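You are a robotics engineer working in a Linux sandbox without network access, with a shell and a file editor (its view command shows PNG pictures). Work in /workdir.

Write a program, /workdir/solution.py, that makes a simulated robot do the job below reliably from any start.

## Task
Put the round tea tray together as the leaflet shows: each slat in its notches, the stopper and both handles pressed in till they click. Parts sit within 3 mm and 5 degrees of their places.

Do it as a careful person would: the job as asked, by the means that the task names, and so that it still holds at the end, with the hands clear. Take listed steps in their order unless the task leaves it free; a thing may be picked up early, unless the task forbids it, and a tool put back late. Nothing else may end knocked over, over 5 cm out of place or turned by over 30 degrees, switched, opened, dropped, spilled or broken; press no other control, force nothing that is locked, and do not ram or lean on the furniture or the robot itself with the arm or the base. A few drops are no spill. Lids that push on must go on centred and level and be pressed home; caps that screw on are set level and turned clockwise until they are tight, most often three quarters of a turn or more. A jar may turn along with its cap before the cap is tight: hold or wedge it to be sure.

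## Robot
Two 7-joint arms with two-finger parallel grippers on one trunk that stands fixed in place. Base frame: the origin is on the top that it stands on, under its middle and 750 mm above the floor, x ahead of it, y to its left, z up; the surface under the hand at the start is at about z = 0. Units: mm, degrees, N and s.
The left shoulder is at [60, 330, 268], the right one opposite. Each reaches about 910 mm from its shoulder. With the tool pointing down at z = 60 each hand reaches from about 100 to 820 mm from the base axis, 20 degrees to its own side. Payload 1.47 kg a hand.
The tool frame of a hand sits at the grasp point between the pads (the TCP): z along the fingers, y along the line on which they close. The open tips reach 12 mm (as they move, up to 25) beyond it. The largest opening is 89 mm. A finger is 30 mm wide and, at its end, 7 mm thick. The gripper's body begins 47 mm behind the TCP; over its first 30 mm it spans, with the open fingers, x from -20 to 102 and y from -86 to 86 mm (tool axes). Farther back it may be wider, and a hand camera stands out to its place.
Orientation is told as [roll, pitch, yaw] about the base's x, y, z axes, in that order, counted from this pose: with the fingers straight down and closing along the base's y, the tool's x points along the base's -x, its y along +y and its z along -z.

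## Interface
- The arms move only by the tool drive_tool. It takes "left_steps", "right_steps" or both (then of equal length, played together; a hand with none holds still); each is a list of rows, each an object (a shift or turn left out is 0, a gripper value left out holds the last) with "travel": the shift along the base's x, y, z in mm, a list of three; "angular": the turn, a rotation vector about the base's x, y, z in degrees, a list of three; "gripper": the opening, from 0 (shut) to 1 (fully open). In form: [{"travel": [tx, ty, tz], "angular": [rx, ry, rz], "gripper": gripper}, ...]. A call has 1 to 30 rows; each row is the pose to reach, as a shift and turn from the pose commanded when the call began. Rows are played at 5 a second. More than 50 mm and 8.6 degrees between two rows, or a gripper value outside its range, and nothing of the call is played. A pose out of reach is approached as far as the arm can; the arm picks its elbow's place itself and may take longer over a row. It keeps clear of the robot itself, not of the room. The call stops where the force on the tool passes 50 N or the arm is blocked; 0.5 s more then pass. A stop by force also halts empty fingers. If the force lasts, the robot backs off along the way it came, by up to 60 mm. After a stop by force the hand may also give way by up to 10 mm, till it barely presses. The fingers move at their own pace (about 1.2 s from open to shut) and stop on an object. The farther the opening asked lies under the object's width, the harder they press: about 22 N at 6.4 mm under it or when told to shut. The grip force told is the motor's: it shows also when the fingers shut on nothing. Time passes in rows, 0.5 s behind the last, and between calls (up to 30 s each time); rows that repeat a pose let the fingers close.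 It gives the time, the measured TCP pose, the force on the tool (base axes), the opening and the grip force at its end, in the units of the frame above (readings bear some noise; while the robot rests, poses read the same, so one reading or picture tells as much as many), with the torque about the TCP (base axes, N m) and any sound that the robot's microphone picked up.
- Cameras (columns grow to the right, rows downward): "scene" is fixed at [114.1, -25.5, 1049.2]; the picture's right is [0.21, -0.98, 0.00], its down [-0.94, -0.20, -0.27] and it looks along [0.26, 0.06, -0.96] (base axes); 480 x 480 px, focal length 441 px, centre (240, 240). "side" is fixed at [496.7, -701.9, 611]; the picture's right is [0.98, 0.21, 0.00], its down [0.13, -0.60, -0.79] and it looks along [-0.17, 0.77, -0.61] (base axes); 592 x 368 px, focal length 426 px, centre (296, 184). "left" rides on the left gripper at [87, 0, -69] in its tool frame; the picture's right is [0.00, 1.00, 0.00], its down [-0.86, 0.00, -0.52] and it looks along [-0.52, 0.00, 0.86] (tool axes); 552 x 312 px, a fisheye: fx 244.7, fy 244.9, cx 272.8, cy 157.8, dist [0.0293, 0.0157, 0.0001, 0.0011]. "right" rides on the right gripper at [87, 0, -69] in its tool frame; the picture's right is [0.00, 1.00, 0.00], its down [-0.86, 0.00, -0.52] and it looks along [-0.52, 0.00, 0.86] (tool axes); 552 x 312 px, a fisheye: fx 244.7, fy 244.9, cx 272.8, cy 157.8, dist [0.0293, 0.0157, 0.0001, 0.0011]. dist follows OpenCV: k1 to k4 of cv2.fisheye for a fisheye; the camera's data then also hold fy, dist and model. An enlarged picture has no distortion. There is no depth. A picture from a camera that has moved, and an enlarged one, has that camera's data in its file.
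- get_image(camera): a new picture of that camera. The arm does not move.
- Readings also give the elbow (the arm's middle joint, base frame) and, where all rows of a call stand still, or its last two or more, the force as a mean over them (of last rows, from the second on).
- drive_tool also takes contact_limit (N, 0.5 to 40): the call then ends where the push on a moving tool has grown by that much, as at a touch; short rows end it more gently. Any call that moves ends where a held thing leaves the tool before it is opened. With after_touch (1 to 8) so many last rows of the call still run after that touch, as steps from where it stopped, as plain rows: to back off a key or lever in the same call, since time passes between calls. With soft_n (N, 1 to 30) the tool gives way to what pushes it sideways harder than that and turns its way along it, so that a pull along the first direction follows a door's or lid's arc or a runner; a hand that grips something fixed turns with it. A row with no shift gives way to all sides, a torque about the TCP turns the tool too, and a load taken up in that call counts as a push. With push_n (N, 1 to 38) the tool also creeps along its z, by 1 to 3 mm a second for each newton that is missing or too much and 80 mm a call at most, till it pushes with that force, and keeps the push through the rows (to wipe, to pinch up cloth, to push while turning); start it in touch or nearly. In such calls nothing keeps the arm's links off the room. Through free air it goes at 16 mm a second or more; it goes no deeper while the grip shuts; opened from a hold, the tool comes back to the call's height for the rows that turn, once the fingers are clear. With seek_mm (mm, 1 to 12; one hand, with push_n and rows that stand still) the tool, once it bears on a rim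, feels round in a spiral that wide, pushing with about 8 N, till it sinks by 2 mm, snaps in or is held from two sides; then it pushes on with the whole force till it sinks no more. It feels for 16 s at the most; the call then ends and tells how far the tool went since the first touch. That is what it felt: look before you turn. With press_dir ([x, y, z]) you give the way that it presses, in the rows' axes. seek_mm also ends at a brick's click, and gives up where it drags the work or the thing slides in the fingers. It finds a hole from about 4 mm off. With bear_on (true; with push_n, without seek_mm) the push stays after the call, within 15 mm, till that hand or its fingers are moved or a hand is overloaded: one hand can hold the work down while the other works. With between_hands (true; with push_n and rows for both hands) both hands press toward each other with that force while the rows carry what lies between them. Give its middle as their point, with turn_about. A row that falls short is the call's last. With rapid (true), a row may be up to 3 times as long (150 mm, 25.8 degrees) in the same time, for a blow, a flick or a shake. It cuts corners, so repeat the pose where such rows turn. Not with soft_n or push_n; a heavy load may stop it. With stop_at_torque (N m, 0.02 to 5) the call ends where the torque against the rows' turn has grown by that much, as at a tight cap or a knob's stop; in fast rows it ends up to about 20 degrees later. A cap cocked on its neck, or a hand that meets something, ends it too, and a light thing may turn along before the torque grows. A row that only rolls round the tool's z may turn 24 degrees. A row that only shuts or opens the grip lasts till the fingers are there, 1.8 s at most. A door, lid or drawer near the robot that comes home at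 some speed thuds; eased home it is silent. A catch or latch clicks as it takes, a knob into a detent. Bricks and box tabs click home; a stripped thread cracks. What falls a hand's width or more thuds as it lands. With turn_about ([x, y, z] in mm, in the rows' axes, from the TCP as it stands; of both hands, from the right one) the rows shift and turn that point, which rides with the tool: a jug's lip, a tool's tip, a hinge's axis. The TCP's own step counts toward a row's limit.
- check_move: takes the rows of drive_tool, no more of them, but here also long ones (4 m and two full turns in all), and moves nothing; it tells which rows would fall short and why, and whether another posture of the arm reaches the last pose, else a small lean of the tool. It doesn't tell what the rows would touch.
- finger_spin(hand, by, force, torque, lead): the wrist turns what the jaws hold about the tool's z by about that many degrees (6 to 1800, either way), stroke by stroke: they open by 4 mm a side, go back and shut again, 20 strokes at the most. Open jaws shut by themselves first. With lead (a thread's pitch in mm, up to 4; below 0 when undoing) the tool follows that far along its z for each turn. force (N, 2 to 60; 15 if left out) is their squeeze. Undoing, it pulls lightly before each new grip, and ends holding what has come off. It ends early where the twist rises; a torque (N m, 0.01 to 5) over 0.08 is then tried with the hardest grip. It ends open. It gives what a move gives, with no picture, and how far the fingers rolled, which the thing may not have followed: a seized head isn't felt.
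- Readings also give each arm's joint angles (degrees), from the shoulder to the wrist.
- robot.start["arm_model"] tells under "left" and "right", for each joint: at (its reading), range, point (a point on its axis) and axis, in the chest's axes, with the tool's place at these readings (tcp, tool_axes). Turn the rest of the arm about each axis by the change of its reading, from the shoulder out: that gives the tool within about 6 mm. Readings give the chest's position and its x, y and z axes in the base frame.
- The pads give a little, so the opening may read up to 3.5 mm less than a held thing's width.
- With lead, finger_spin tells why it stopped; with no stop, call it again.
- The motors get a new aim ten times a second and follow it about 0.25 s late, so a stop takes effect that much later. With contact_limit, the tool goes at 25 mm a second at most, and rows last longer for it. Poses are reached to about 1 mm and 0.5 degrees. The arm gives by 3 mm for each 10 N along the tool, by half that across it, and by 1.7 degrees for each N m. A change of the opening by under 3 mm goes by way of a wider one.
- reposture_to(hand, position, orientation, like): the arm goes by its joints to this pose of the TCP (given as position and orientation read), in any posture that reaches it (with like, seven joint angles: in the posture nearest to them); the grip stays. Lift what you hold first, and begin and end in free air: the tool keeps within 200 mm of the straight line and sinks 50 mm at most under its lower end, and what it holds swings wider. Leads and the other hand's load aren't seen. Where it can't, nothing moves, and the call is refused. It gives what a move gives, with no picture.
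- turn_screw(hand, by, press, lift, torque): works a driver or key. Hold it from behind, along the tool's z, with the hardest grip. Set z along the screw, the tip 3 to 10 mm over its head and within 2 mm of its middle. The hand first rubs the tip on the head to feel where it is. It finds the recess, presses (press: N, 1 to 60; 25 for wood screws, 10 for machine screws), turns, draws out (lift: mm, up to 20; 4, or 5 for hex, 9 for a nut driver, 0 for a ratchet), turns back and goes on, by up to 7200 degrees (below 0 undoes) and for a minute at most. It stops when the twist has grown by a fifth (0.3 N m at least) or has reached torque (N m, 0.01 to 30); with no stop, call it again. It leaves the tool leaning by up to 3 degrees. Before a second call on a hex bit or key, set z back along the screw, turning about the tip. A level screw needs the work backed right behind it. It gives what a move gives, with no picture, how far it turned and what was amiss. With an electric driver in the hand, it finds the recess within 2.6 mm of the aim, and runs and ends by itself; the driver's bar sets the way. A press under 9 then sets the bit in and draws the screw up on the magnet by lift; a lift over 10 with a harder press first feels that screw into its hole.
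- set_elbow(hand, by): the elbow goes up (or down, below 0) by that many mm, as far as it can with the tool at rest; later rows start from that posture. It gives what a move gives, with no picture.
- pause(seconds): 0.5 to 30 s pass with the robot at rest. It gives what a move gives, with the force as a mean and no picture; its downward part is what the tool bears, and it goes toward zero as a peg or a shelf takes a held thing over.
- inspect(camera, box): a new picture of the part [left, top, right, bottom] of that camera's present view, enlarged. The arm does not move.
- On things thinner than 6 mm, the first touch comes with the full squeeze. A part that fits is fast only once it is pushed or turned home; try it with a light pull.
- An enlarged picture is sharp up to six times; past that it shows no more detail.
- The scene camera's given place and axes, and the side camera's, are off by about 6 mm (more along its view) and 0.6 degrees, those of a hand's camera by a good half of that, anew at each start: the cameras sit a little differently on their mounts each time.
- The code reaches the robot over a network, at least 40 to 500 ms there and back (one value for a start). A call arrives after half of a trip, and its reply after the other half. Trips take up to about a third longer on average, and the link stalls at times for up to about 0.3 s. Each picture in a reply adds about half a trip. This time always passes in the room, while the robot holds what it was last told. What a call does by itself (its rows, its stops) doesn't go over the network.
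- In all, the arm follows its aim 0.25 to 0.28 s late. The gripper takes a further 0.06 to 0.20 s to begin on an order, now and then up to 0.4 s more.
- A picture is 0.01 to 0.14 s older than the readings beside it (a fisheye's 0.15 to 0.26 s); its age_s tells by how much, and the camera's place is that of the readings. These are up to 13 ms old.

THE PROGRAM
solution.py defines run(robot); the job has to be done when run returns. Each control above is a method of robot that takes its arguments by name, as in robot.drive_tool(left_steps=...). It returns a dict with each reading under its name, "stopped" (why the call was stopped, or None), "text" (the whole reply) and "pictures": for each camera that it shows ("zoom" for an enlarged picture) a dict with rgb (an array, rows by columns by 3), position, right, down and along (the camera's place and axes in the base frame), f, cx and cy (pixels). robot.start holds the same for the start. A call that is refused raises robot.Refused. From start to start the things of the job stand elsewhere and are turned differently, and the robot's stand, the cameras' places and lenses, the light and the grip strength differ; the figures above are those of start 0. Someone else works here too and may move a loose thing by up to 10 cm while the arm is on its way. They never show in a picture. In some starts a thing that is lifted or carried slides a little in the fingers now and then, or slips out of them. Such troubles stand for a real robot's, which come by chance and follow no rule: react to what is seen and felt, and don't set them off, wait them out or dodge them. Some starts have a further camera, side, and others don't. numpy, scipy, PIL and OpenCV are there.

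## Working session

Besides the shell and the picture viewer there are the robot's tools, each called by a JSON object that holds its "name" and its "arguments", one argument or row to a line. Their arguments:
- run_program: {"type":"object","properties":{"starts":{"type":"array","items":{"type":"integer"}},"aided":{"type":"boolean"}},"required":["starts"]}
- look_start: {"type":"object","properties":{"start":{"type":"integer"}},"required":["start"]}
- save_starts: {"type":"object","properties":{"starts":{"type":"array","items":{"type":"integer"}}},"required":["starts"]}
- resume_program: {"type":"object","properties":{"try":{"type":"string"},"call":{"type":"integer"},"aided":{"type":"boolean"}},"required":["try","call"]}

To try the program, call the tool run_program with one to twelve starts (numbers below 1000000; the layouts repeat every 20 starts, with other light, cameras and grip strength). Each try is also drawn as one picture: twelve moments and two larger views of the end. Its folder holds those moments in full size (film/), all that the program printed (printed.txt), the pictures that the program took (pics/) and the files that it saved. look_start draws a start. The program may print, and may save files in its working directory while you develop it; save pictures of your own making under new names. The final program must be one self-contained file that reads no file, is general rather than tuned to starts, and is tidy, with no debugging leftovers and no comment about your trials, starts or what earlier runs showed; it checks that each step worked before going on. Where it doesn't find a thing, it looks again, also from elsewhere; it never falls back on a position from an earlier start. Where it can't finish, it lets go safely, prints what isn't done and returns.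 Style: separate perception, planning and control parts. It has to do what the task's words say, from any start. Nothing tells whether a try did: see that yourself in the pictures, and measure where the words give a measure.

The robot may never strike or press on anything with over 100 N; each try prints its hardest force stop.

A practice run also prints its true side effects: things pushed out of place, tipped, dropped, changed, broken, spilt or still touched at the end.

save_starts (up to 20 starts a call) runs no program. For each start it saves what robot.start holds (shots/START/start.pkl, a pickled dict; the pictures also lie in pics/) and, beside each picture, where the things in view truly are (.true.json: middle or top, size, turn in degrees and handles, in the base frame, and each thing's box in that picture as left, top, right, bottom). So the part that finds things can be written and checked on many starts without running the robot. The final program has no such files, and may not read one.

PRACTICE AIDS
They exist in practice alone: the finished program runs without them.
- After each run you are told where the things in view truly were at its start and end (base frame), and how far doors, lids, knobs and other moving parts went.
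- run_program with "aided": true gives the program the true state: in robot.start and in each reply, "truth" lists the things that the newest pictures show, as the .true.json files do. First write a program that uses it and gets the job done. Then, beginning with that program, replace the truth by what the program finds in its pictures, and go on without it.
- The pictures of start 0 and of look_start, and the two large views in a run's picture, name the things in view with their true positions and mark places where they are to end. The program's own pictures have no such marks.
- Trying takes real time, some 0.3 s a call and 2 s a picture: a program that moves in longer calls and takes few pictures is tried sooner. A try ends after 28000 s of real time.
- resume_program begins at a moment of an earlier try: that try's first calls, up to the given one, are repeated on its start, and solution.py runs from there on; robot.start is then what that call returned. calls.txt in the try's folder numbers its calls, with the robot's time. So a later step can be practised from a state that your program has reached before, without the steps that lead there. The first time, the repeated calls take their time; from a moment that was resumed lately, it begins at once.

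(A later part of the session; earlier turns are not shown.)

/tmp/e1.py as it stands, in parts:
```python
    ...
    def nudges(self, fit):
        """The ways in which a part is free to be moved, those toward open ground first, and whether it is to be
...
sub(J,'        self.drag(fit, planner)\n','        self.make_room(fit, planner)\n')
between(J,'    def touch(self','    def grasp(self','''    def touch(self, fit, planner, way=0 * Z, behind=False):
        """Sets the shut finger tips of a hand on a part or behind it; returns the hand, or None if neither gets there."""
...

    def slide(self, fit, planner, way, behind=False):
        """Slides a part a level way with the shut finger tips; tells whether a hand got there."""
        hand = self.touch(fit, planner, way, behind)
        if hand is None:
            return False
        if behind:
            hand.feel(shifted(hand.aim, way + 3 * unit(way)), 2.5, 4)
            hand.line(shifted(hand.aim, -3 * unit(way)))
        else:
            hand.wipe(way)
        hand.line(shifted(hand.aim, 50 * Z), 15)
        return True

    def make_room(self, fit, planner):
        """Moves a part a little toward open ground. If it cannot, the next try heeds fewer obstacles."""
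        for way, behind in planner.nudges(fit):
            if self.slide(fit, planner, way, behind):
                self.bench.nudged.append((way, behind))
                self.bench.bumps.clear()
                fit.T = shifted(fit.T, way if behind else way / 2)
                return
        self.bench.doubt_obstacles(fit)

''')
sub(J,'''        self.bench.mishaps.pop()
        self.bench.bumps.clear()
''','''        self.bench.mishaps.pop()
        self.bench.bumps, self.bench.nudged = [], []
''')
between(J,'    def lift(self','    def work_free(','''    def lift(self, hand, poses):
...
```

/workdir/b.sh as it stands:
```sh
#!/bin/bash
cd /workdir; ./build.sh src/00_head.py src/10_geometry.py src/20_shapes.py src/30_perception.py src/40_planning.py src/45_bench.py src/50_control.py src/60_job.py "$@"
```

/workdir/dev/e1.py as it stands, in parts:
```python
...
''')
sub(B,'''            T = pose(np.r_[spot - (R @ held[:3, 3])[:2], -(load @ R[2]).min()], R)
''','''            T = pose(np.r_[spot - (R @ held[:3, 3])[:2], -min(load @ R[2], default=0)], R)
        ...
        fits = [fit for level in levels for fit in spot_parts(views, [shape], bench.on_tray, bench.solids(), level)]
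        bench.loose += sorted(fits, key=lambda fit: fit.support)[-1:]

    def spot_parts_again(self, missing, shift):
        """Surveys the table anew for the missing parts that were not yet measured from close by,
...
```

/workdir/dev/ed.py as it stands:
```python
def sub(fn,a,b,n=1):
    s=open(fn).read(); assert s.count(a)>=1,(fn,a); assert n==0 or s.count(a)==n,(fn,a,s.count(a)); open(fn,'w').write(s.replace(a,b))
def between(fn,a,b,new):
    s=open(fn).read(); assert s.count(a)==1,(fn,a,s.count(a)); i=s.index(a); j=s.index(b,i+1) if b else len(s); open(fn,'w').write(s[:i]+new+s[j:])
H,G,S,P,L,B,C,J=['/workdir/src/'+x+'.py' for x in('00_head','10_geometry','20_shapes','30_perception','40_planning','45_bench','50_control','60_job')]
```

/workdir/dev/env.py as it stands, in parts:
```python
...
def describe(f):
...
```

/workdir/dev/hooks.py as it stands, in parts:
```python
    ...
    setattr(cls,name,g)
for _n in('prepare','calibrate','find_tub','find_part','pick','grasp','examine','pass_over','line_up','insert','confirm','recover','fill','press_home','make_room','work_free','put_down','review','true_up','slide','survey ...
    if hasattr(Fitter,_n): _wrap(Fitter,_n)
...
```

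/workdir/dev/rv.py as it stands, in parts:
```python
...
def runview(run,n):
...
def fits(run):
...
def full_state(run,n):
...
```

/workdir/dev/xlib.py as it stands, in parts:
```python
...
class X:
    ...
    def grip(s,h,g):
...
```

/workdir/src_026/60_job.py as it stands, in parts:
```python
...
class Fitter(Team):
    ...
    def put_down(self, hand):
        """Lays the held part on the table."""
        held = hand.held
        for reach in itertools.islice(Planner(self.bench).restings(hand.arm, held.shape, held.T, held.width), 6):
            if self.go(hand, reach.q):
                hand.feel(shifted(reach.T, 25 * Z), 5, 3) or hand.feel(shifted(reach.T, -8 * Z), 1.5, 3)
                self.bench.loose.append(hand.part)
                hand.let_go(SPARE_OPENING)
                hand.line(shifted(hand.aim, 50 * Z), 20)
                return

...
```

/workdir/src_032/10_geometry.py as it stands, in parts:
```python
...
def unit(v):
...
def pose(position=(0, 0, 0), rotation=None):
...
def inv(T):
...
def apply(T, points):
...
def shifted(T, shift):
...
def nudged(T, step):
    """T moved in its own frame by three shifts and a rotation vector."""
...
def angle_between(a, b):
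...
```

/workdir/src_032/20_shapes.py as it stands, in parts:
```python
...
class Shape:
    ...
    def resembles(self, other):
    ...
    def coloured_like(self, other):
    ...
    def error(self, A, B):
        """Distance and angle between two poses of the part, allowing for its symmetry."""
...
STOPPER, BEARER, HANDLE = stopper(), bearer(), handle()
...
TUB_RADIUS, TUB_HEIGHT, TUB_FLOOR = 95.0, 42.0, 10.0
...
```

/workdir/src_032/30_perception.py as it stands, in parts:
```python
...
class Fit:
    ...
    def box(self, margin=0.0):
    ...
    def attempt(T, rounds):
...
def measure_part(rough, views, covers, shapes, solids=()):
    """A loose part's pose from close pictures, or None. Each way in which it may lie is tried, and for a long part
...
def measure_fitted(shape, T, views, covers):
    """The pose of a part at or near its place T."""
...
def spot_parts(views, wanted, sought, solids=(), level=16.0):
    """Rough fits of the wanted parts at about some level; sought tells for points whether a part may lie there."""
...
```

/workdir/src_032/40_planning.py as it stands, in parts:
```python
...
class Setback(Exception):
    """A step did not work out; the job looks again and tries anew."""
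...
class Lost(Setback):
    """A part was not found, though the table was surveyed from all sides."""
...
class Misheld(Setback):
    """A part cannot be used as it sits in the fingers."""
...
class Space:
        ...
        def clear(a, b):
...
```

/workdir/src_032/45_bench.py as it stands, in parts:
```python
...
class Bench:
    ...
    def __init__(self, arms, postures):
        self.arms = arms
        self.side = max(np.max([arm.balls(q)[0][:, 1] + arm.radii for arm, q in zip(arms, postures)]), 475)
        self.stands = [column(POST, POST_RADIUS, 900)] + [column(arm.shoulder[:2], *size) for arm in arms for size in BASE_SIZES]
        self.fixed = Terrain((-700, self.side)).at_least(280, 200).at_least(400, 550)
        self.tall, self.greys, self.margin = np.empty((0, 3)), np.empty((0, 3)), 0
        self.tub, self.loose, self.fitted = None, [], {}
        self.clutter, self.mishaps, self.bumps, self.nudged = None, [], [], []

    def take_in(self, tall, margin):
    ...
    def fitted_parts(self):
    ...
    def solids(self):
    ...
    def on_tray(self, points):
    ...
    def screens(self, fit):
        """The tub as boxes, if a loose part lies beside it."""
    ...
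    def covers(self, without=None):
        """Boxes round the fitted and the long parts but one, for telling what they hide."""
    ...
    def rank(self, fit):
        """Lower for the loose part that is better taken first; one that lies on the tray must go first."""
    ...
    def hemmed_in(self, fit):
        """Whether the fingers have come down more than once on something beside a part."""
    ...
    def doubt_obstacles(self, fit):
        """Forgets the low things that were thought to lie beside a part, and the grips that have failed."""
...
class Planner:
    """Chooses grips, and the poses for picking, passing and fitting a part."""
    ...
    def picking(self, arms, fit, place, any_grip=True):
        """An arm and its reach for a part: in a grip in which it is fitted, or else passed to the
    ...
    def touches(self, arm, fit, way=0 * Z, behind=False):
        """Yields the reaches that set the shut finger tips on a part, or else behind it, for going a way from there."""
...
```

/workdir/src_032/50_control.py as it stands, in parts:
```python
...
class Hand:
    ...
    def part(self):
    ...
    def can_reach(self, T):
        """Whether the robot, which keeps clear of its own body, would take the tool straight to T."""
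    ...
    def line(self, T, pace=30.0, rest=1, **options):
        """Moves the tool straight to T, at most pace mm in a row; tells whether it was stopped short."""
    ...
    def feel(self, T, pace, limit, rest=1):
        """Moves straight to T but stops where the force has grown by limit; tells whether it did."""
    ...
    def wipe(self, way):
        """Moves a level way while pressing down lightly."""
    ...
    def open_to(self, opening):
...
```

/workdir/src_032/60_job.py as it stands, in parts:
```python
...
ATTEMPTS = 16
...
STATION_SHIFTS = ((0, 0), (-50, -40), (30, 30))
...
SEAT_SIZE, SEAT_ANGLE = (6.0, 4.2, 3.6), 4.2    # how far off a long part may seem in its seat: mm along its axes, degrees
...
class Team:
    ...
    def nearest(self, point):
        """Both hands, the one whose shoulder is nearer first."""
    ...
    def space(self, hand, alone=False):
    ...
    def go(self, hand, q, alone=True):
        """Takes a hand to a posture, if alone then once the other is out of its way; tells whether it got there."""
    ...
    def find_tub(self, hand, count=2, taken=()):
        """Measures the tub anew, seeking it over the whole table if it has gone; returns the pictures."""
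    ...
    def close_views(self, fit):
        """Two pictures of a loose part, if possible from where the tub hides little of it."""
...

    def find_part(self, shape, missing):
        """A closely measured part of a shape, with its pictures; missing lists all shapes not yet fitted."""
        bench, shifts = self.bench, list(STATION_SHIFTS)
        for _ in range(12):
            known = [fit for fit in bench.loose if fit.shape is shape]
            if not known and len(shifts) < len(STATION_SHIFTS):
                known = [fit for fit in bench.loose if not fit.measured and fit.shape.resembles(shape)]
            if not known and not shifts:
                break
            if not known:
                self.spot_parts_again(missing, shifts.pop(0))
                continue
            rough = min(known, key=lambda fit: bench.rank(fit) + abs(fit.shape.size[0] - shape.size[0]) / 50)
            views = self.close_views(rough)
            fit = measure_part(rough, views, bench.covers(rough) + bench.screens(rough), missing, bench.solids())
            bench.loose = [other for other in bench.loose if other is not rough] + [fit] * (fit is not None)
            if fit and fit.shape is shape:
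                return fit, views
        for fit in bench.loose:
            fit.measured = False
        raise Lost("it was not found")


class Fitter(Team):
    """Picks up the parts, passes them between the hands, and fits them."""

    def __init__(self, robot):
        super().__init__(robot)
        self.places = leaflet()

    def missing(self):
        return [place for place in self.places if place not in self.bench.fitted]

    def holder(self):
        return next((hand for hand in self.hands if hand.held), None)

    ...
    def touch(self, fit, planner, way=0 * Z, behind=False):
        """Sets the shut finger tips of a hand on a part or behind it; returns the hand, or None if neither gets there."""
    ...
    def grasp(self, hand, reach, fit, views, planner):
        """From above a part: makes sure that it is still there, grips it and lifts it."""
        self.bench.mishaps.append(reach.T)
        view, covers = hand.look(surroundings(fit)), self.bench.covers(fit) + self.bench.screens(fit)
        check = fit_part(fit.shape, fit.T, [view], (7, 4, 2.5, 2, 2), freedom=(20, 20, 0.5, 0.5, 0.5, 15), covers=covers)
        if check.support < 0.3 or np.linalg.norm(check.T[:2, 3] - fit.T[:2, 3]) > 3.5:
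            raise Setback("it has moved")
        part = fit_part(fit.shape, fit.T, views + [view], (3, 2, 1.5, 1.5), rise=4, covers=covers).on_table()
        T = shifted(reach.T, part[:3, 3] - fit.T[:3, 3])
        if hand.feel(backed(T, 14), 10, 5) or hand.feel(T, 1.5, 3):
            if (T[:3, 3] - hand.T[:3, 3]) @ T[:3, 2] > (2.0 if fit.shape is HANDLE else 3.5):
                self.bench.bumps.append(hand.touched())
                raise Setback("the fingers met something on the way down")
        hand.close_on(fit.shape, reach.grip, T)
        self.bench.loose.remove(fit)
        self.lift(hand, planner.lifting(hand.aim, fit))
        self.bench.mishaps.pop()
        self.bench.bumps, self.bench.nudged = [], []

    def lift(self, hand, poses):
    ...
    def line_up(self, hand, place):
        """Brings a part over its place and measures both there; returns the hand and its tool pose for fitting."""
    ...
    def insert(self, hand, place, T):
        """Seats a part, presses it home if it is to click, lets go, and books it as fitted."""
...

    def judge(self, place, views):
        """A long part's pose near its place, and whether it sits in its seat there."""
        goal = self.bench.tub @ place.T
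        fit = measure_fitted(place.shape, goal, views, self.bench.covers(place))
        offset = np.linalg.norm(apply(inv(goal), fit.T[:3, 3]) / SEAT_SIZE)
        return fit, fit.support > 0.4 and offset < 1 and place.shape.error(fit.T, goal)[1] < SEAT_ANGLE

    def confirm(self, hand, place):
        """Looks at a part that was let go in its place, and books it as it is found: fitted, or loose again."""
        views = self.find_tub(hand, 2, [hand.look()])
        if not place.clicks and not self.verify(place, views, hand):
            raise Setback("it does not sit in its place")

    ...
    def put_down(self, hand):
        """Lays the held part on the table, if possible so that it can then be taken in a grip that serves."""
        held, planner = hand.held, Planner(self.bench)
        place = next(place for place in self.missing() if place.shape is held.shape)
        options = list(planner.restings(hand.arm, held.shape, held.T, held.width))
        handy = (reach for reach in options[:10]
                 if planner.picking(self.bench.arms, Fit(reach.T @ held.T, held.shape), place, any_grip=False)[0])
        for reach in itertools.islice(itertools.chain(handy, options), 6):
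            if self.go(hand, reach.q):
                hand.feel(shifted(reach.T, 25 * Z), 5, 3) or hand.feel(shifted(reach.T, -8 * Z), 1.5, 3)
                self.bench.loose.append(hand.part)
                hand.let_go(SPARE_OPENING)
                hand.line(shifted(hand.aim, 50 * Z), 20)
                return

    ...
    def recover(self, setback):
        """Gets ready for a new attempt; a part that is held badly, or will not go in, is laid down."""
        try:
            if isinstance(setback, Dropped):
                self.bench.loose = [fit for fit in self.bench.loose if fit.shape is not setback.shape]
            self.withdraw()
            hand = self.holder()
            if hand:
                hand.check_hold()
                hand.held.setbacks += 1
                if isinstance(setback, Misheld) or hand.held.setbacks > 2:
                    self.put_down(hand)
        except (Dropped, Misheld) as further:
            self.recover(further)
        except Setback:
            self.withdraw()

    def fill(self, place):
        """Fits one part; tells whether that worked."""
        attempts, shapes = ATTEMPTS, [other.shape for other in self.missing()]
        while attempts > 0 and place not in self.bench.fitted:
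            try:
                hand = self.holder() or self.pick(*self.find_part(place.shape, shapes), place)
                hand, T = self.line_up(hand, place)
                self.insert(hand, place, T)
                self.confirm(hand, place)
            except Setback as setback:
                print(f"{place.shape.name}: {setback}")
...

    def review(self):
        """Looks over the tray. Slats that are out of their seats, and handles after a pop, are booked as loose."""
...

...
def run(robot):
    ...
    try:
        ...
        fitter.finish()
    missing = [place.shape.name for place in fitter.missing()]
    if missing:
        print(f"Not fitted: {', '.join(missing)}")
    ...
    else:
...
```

```bash
cd /workdir/dev; cat >> e1.py <<'E'
sub(B,"-(load @ R[2]).min()], R)","-(space.skin @ R[2]).min()], R)")
between(J,"    def find_part(self, shape, missing):","class Fitter(Team):",'''    def measure(self, rough, missing):
        """Books a loose part as close pictures show it; returns it, or None if it is not there, and the pictures."""
        bench, views = self.bench, self.close_views(rough)
        fit = measure_part(rough, views, bench.covers(rough) + bench.screens(rough), missing, bench.solids())
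        bench.loose = [other for other in bench.loose if other is not rough] + [fit] * (fit is not None)
        if fit is None and rough.measured and bench.on_tray(rough.T[:3, 3]):
            self.spot_on_tray(rough.shape)
        return fit, views

    def find_part(self, shape, missing):
        """A closely measured part of a shape, with its pictures; missing lists all shapes not yet fitted."""
        bench, shifts = self.bench, list(STATION_SHIFTS)
        for _ in range(12):
            known = [fit for fit in bench.loose if fit.shape is shape]
            if not known and len(shifts) < len(STATION_SHIFTS):
                known = [fit for fit in bench.loose if not fit.measured and fit.shape.resembles(shape)]
            if known:
                rough = min(known, key=lambda fit: bench.rank(fit) + abs(fit.shape.size[0] - shape.size[0]) / 50)
                fit, views = self.measure(rough, missing)
                if fit and fit.shape is shape:
                    return fit, views
            elif shifts:
                self.spot_parts_again(missing, shifts.pop(0))
        for fit in bench.loose:
            fit.measured = False
        raise Lost("it was not found")


''')
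sub(J,'''        bench.loose += sorted(fits, key=lambda fit: fit.support)[-1:]
''','''        if fits:
            bench.loose = [fit for fit in bench.loose if fit.shape is not shape or not bench.on_tray(fit.T[:3, 3])]
            bench.loose.append(max(fits, key=lambda fit: fit.support))
''')
between(J,"    def holder(self):","    def touch(",'''    def missing_shapes(self):
        return [place.shape for place in self.missing()]

    def place_for(self, shape):
        return next(place for place in self.missing() if place.shape is shape)

    def holder(self):
        return next((hand for hand in self.hands if hand.held), None)

    def fetch(self, fit, views):
        """Returns a hand that has picked up a part. Where there is no room for the fingers, the part is nudged;
        if that has not helped, its neighbour is picked up instead."""
        hand, neighbour = self.pick(fit, views), self.bench.neighbour(fit)
        if hand is None and neighbour and self.bench.nudged:
            neighbour, views = self.measure(neighbour, self.missing_shapes())
            hand = neighbour and self.pick(neighbour, views)
        if hand is None:
            self.make_room(fit)
            raise Setback("it lay too close to something to be gripped")
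        return hand

    def pick(self, fit, views):
        """Picks up a measured part; returns the hand that holds it, or None if no grip was found."""
        planner, hands = Planner(self.bench, without=fit), {hand.arm: hand for hand in self.nearest(fit.T[:3, 3])}
        for _ in range(0 if self.bench.hemmed_in(fit) else 5):
            arm, reach = planner.picking(list(hands), fit, self.place_for(fit.shape))
            if reach is None:
                break
            hands[arm].open_to(reach.opening)
            if self.go(hands[arm], reach.q) and hands[arm].can_reach(reach.T):
                self.grasp(hands[arm], reach, fit, views, planner)
                return hands[arm]
            self.bench.mishaps.append(reach.T)
        return None

''')
between(J,"    def slide(self, fit","    def grasp(",'''    def slide(self, fit, planner, way, behind=False):
        """Slides a part a level way with the shut finger tips, and books about how far it went;
        tells whether a hand got there."""
        hand = self.touch(fit, planner, way, behind)
        if hand is None:
            return False
        start, gone = hand.aim, way / 2
        if behind:
            hand.feel(shifted(start, way + 3 * unit(way)), 2.5, 4)
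            hand.line(shifted(hand.aim, -3 * unit(way)))
            gone = (hand.aim - start)[:3, 3]
        else:
            hand.wipe(way)
        hand.line(shifted(hand.aim, 50 * Z), 15)
        fit.T = shifted(fit.T, gone)
        return True

    def make_room(self, fit):
        """Moves a part a little toward open ground. If it cannot, the next try heeds fewer obstacles."""
        planner = Planner(self.bench, without=fit)
        for way, behind in planner.nudges(fit):
            if self.slide(fit, planner, way, behind):
                self.bench.nudged.append((way, behind))
                self.bench.bumps.clear()
                return
        self.bench.nudged.append((0 * Z, None))
        self.bench.doubt_obstacles(fit)

''')
between(J,"    def judge(self, place, views):","    def confirm(",'''    def judge(self, place, views, rough=None):
        """A long part's pose near its place, and whether it sits in its seat there."""
        goal = self.bench.tub @ place.T
        fit = measure_fitted(place.shape, goal, views, self.bench.covers(place, rough))
        offset = np.linalg.norm(apply(inv(goal), fit.T[:3, 3]) / SEAT_SIZE)
        return fit, fit.support > 0.4 and offset < 1 and place.shape.error(fit.T, goal)[1] < SEAT_ANGLE

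    def fell_in(self, rough, views):
        """Books a long part as fitted if it has fallen straight into its seat; tells whether it has."""
        for place in self.missing():
            distance, angle = rough.shape.error(rough.T, self.bench.goal(place))
            if place.shape is rough.shape and place.shape.long and distance < 8 and angle < 30:
                fit, sits = self.judge(place, views, rough)
                if sits:
                    self.bench.loose.remove(rough)
                    self.bench.fitted[place] = inv(self.bench.tub) @ fit.T
                    return True
        return False

''')
between(J,"        held, planner = hand.held, Planner(self.bench)\n        place = next(","        handy = (",'''        held, planner, place = hand.held, Planner(self.bench), self.place_for(hand.held.shape)
        restings = partial(planner.restings, hand.arm, held.shape, held.T, held.width)
        options = list(restings(level=True)) or list(restings(level=False))
''')
sub(J,'''        """Gets ready for a new attempt; a part that is held badly, or will not go in, is laid down."""''','''        """Gets ready for a new attempt. A part that is held badly is laid down; so is one that will not go in,
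        and the tray is then searched for another that lies in its way."""''')
sub(J,"                self.bench.loose = [fit for fit in self.bench.loose if fit.shape is not setback.shape]\n","                self.bench.forget(setback.shape)\n")
sub(J,'''                hand.held.setbacks += 1
                if isinstance(setback, Misheld) or hand.held.setbacks > 2:
                    self.put_down(hand)
''','''                held = hand.held
                held.setbacks += 1
                if isinstance(setback, Misheld) or held.setbacks > 2:
                    self.put_down(hand)
                if held.setbacks > 2 and not hand.held:
                    self.spot_on_tray(held.shape)
''')
between(J,"    def fill(self, place):","    def review(",'''    def attempt(self, place):
        """One go at finding, picking up and fitting a part."""
        hand = self.holder()
        if hand is None:
            fit, views = self.find_part(place.shape, self.missing_shapes())
            if self.fell_in(fit, views):
                return
            hand = self.fetch(fit, views)
        if hand.held.shape is not place.shape:
            raise Misheld(f"a {hand.held.shape.name} has to be laid aside first")
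        hand, T = self.line_up(hand, place)
        self.insert(hand, place, T)
        self.confirm(hand, place)

    def fill(self, place):
        """Fits one part; tells whether that worked."""
        attempts = ATTEMPTS
        while attempts > 0 and place not in self.bench.fitted:
            try:
                self.attempt(place)
            except Setback as setback:
                print(f"{place.shape.name}: {setback}")
                attempts -= setback.weight
                self.recover(setback)
        return place in self.bench.fitted

''')
sub(J,"    missing = [place.shape.name for place in fitter.missing()]\n","    missing = [shape.name for shape in fitter.missing_shapes()]\n")
E
python e1.py && cd .. && sed -i "s/'survey','finish')/'survey','finish','spot_on_tray','fetch')/" dev/hooks.py && ./b.sh dev/hooks.py dev/inject.py && python -c "import solution"; grep -n "def unit" -A4 src/10_geometry.py; grep -n "def angle_between" -A4 src/10_geometry.py
```

```text
2605 solution.py
9:def unit(v):
10-    v = np.asarray(v, float)
11-    return v / np.maximum(np.linalg.norm(v, axis=-1, keepdims=True), 1e-9)
12-
13-
68:def angle_between(a, b):
69-    return np.degrees(np.arccos(np.clip(unit(a) @ unit(b), -1, 1)))
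70-
71-
72-def heading(v):
```

```bash
cd /workdir/dev; cat > e2.py <<'E'
from ed import *
sub(J,"        self.bench.nudged.append((0 * Z, None))\n","")
sub(J,"        if hand is None and neighbour and self.bench.nudged:","        if hand is None and neighbour and self.bench.cramped:")
sub(J,"""        if hand is None:
            self.make_room(fit)
""","""        if hand is None:
            self.bench.cramped = True
            self.make_room(fit)
""")
sub(J,"        self.bench.bumps, self.bench.nudged = [], []\n","        self.bench.bumps, self.bench.nudged, self.bench.cramped = [], [], False\n")
sub(B,"        self.clutter, self.mishaps, self.bumps, self.nudged = None, [], [], []\n","""        self.clutter = None
        self.mishaps = []                       # tool poses at which something went wrong
        self.bumps, self.nudged = [], []        # since the last grip: what the fingers came down on, the nudges given,
        self.cramped = False                    # and whether they found no room
""")
E
python e2.py; cat > t3.py <<'E'
from rv import *
import glob
def laststate(run): return sorted(int(re.search(r'state_(\d+)',f)[1]) for f in glob.glob(f'/workdir/runs/{run}/state_*'))[-1]
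def tray(run,ns):
    b,arms=full_state(run,laststate(run)); views=[runview(run,n) for n in ns]
    for v in views: v.shields+=[f.box() for f in b.fitted_parts() if f.shape.coloured_like(HANDLE)]
    for level in(49,62):
        t=time.time(); print(run,level,[describe(f) for f in spot_parts(views,[HANDLE],b.on_tray,b.solids(),level)],round(time.time()-t,1))
    return b,arms
for ns in([616,618,620],[636,638,640],[656,658,660]): tray('032_start907',ns)
tray('032_start901',[672,674,677]); tray('032_start900',[692,694,697])
for run,sets in(('032_start901',([679,681,683,686,688,690],[705,707,709,712,714,716])),('032_start900',([741,743,745,748,750,752],))):
    b,arms=full_state(run,laststate(run)); b.loose=[]
    for ns in sets:
        t=time.time(); print(run,[describe(f) for f in spot_parts([runview(run,n) for n in ns],[HANDLE],b.may_hold_parts,b.solids())],round(time.time()-t,1))
E
python t3.py; grep -n "spot_parts\|== survey" ../runs/032_start900/log.txt | tail -12 | cut -c1-100; ls ../runs/032_start900/v | sort -n | tail -70 | tr '\n' ' '
```

```text
032_start907 49 ['[313.6  -6.2  64.2] yaw 0.9 tilt 1.5 s 0.67 l 223'] 0.9
032_start907 62 ['[313.6  -6.2  64.2] yaw -179.1 tilt 1.5 s 0.68 l 222'] 0.5
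032_start907 49 ['[314.   -5.9  64.6] yaw 1.0 tilt 1.5 s 0.66 l 221'] 0.8
032_start907 62 ['[314.   -6.   64.5] yaw -179.1 tilt 1.5 s 0.67 l 220'] 0.5
032_start907 49 ['[313.9  -6.2  64.2] yaw 1.0 tilt 1.5 s 0.67 l 222'] 0.8
032_start907 62 ['[313.9  -6.2  64.2] yaw 1.0 tilt 1.5 s 0.67 l 222'] 0.4
032_start901 49 [] 2.7
032_start901 62 [] 3.2
032_start900 49 [] 2.2
032_start900 62 ['[ 287.  -137.4   51.5] yaw 64.8 tilt 160.7 s 0.41 l 110'] 3.0
032_start901 ['[ 335.1 -103.1   25.6] yaw -101.0 tilt 99.8 s 0.61 l 268'] 0.6
032_start901 ['[335.1 -95.8  24.7] yaw -153.6 tilt 93.4 s 0.46 l 271'] 2.0
032_start900 ['[ 291.4 -142.3   27.1] yaw 63.6 tilt 175.1 s 0.56 l 318'] 1.9
1380:== survey  [real 1972 cpu 74]
1417:== survey  [real 2017 cpu 77]
1438: spot_parts [741, 743, 745, 748, 750, 752] handle [287.   82.2  18.4] yaw 4.9 pitch 3.5 roll 9.
1465:== survey  [real 2071 cpu 80]
1502:== survey  [real 2116 cpu 83]
1539:== survey  [real 2155 cpu 86]
1560: spot_parts [808, 810, 812, 815, 817, 819] handle [ 291.7 -142.9   18.4] yaw 62.4 pitch -1.9 ro
1589:== survey  [real 2195 cpu 90]
1626:== survey  [real 2229 cpu 93]
1647: spot_parts [855, 857, 859, 862, 864, 866] handle [539.1 508.6  15.6] yaw 17.1 pitch -7.3 roll 
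1673:== survey  [real 2274 cpu 97]
1694: spot_parts [881, 883, 885, 888, 890, 892] handle [286.9  81.   18.3] yaw 3.2 pitch 2.2 roll 4.
736.pkl 739.pkl 741.pkl 743.pkl 745.pkl 748.pkl 750.pkl 752.pkl 754.pkl 756.pkl 759.pkl 761.pkl 764.pkl 766.pkl 768.pkl 770.pkl 773.pkl 775.pkl 777.pkl 780.pkl 782.pkl 785.pkl 787.pkl 789.pkl 791.pkl 794.pkl 796.pkl 798.pkl 801.pkl 803.pkl 806.pkl 808.pkl 810.pkl 812.pkl 815.pkl 817.pkl 819.pkl 823.pkl 825.pkl 827.pkl 829.pkl 832.pkl 834.pkl 836.pkl 838.pkl 841.pkl 843.pkl 845.pkl 848.pkl 850.pkl 853.pkl 855.pkl 857.pkl 859.pkl 862.pkl 864.pkl 866.pkl 868.pkl 871.pkl 874.pkl 876.pkl 879.pkl 881.pkl 883.pkl 885.pkl 888.pkl 890.pkl 892.pkl 894.pkl 896.pkl 
```

```bash
cd /workdir/dev; python - <<'E'
from ed import *
between(J,"    def spot_on_tray(self, shape):","    def spot_parts_again(",'''    def spot_on_tray(self, shape):
        """Looks for a part that has fallen on the tray."""
        bench, views = self.bench, self.find_tub(self.hands[0], 3)
        for view in views:
            view.shields += [fit.box() for fit in bench.fitted_parts() if fit.shape.coloured_like(shape)]
        for found in spot_parts(views, [shape], bench.on_tray, bench.solids(), level=TUB_HEIGHT + 7):
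            bench.loose = [fit for fit in bench.loose if fit.shape is not shape or not bench.on_tray(fit.T[:3, 3])]
            bench.loose.append(found)

''')
E
cat > t4.py <<'E'
from rv import *
import glob
rng=np.random.default_rng(0)
for d in sorted(glob.glob('/workdir/runs/02[68]_*'))+sorted(glob.glob('/workdir/runs/032_*')):
    run=d.split('/')[-1]; out=[]
    for name,ns,sh,T in [f for f in fits(run) if f[0]=='measure_part' and f[2]=='handle'][:4]:
        views=[runview(run,n) for n in ns]; t=time.time()
        f=measure_part(Fit(shifted(T,rng.normal(size=3)*(1.5,1.5,3)),HANDLE),views,[],[HANDLE])
        e=f and HANDLE.error(f.T,T)
        if not f or e[0]>1.5 or e[1]>6: out.append((ns,T[:3,3].round(),round(angle_between(T[:3,2],Z)),f and describe(f)))
    print(run,round(time.time()-t,1),out)
E
python t4.py | grep -v "\[\]$"; cat > t5.py <<'E'
from rv import *
import glob
def laststate(run): return sorted(int(re.search(r'state_(\d+)',f)[1]) for f in glob.glob(f'/workdir/runs/{run}/state_*'))[-1]
def show_pick(run,f):
    b,arms=full_state(run,laststate(run)); b.loose=[f]; place=b.places[-1]; P=Planner(b,f); t=time.time()
    for anyg in(False,True):
        arm,r=P.picking(arms,f,place,anyg)
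        print(run,describe(f),anyg,arm and (round(arm.shoulder[1]),r.grip.width,r.grip.cost,r.grip.T[:3,3].round(),r.T[:3,2].round(2),r.opening),round(time.time()-t,1))
        if arm: break
    else:
        for way,behind in P.nudges(f)[:6]: print('   ',way.round(),behind,[bool(next(P.touches(a,f,way,behind),None)) for a in arms])
for run,ns,T in(('032_start907',[616,618,620],pose((313.6,-6.2,64))),('032_start901',[694,696],pose((335,-103,26))),('032_start900',[823,825],pose((291,-142,27))),('032_start915',[694,697],pose((318,80,21)))):
    b,arms=full_state(run,laststate(run)); rough=Fit(T,HANDLE)
    f=measure_part(rough,[runview(run,n) for n in ns],b.covers(rough)+b.screens(rough),[HANDLE],b.solids()); print(f and describe(f))
    if f: show_pick(run,f)
E
python t5.py
```

```text
[313.6  -6.   64.2] yaw -179.0 tilt 1.1 s 0.68 l 170
032_start907 [313.6  -6.   64.2] yaw -179.0 tilt 1.1 s 0.68 l 170 False None 3.2
032_start907 [313.6  -6.   64.2] yaw -179.0 tilt 1.1 s 0.68 l 170 True (-330, 8, 0.0, array([-8.,  0., 25.]), array([-0.01, -0.01, -1.  ]), 17.0) 6.4
[ 335.7 -102.2   26.7] yaw -93.3 tilt 95.3 s 0.64 l 185
032_start901 [ 335.7 -102.2   26.7] yaw -93.3 tilt 95.3 s 0.64 l 185 False None 1.2
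032_start901 [ 335.7 -102.2   26.7] yaw -93.3 tilt 95.3 s 0.64 l 185 True (-330, 8, 5.25, array([ -2., -25.,  18.]), array([-0.19,  0.62, -0.76]), 12.7) 2.4
[ 290.5 -142.    26.9] yaw 65.6 tilt 170.9 s 0.80 l 188
032_start900 [ 290.5 -142.    26.9] yaw 65.6 tilt 170.9 s 0.80 l 188 False (-330, 11, 3.0, array([-26.,   0., -29.]), array([-0.01, -0.16, -0.99]), 20.0) 0.4
[318.1  80.5  20.5] yaw -176.6 tilt 145.4 s 0.71 l 177
032_start915 [318.1  80.5  20.5] yaw -176.6 tilt 145.4 s 0.71 l 177 False None 0.2
032_start915 [318.1  80.5  20.5] yaw -176.6 tilt 145.4 s 0.71 l 177 True None 0.6
    [18.  0.  0.] True [True, True]
    [-18.   0.   0.] True [True, True]
    [18.  0.  0.] False [True, True]
    [-18.   0.   0.] False [True, True]
```

```bash
cd /workdir; ./b.sh dev/hooks.py && python -c "import solution" && cd dev && python t_plan.py 3 12 2>&1 | tail -8
```

```text
2569 solution.py
3 fence 530 3.4 0.0 0.0 0.0 0.6 0.0 0.6 0.0 0.0 0.0 0.0 0.0 2s
12 fence 584 2.2 0.0 0.0>0.0@207 0.6 0.0 0.6 0.6 0.0 1.1r 0.0r 1.0>0.3@147 4.6rn 4s
```

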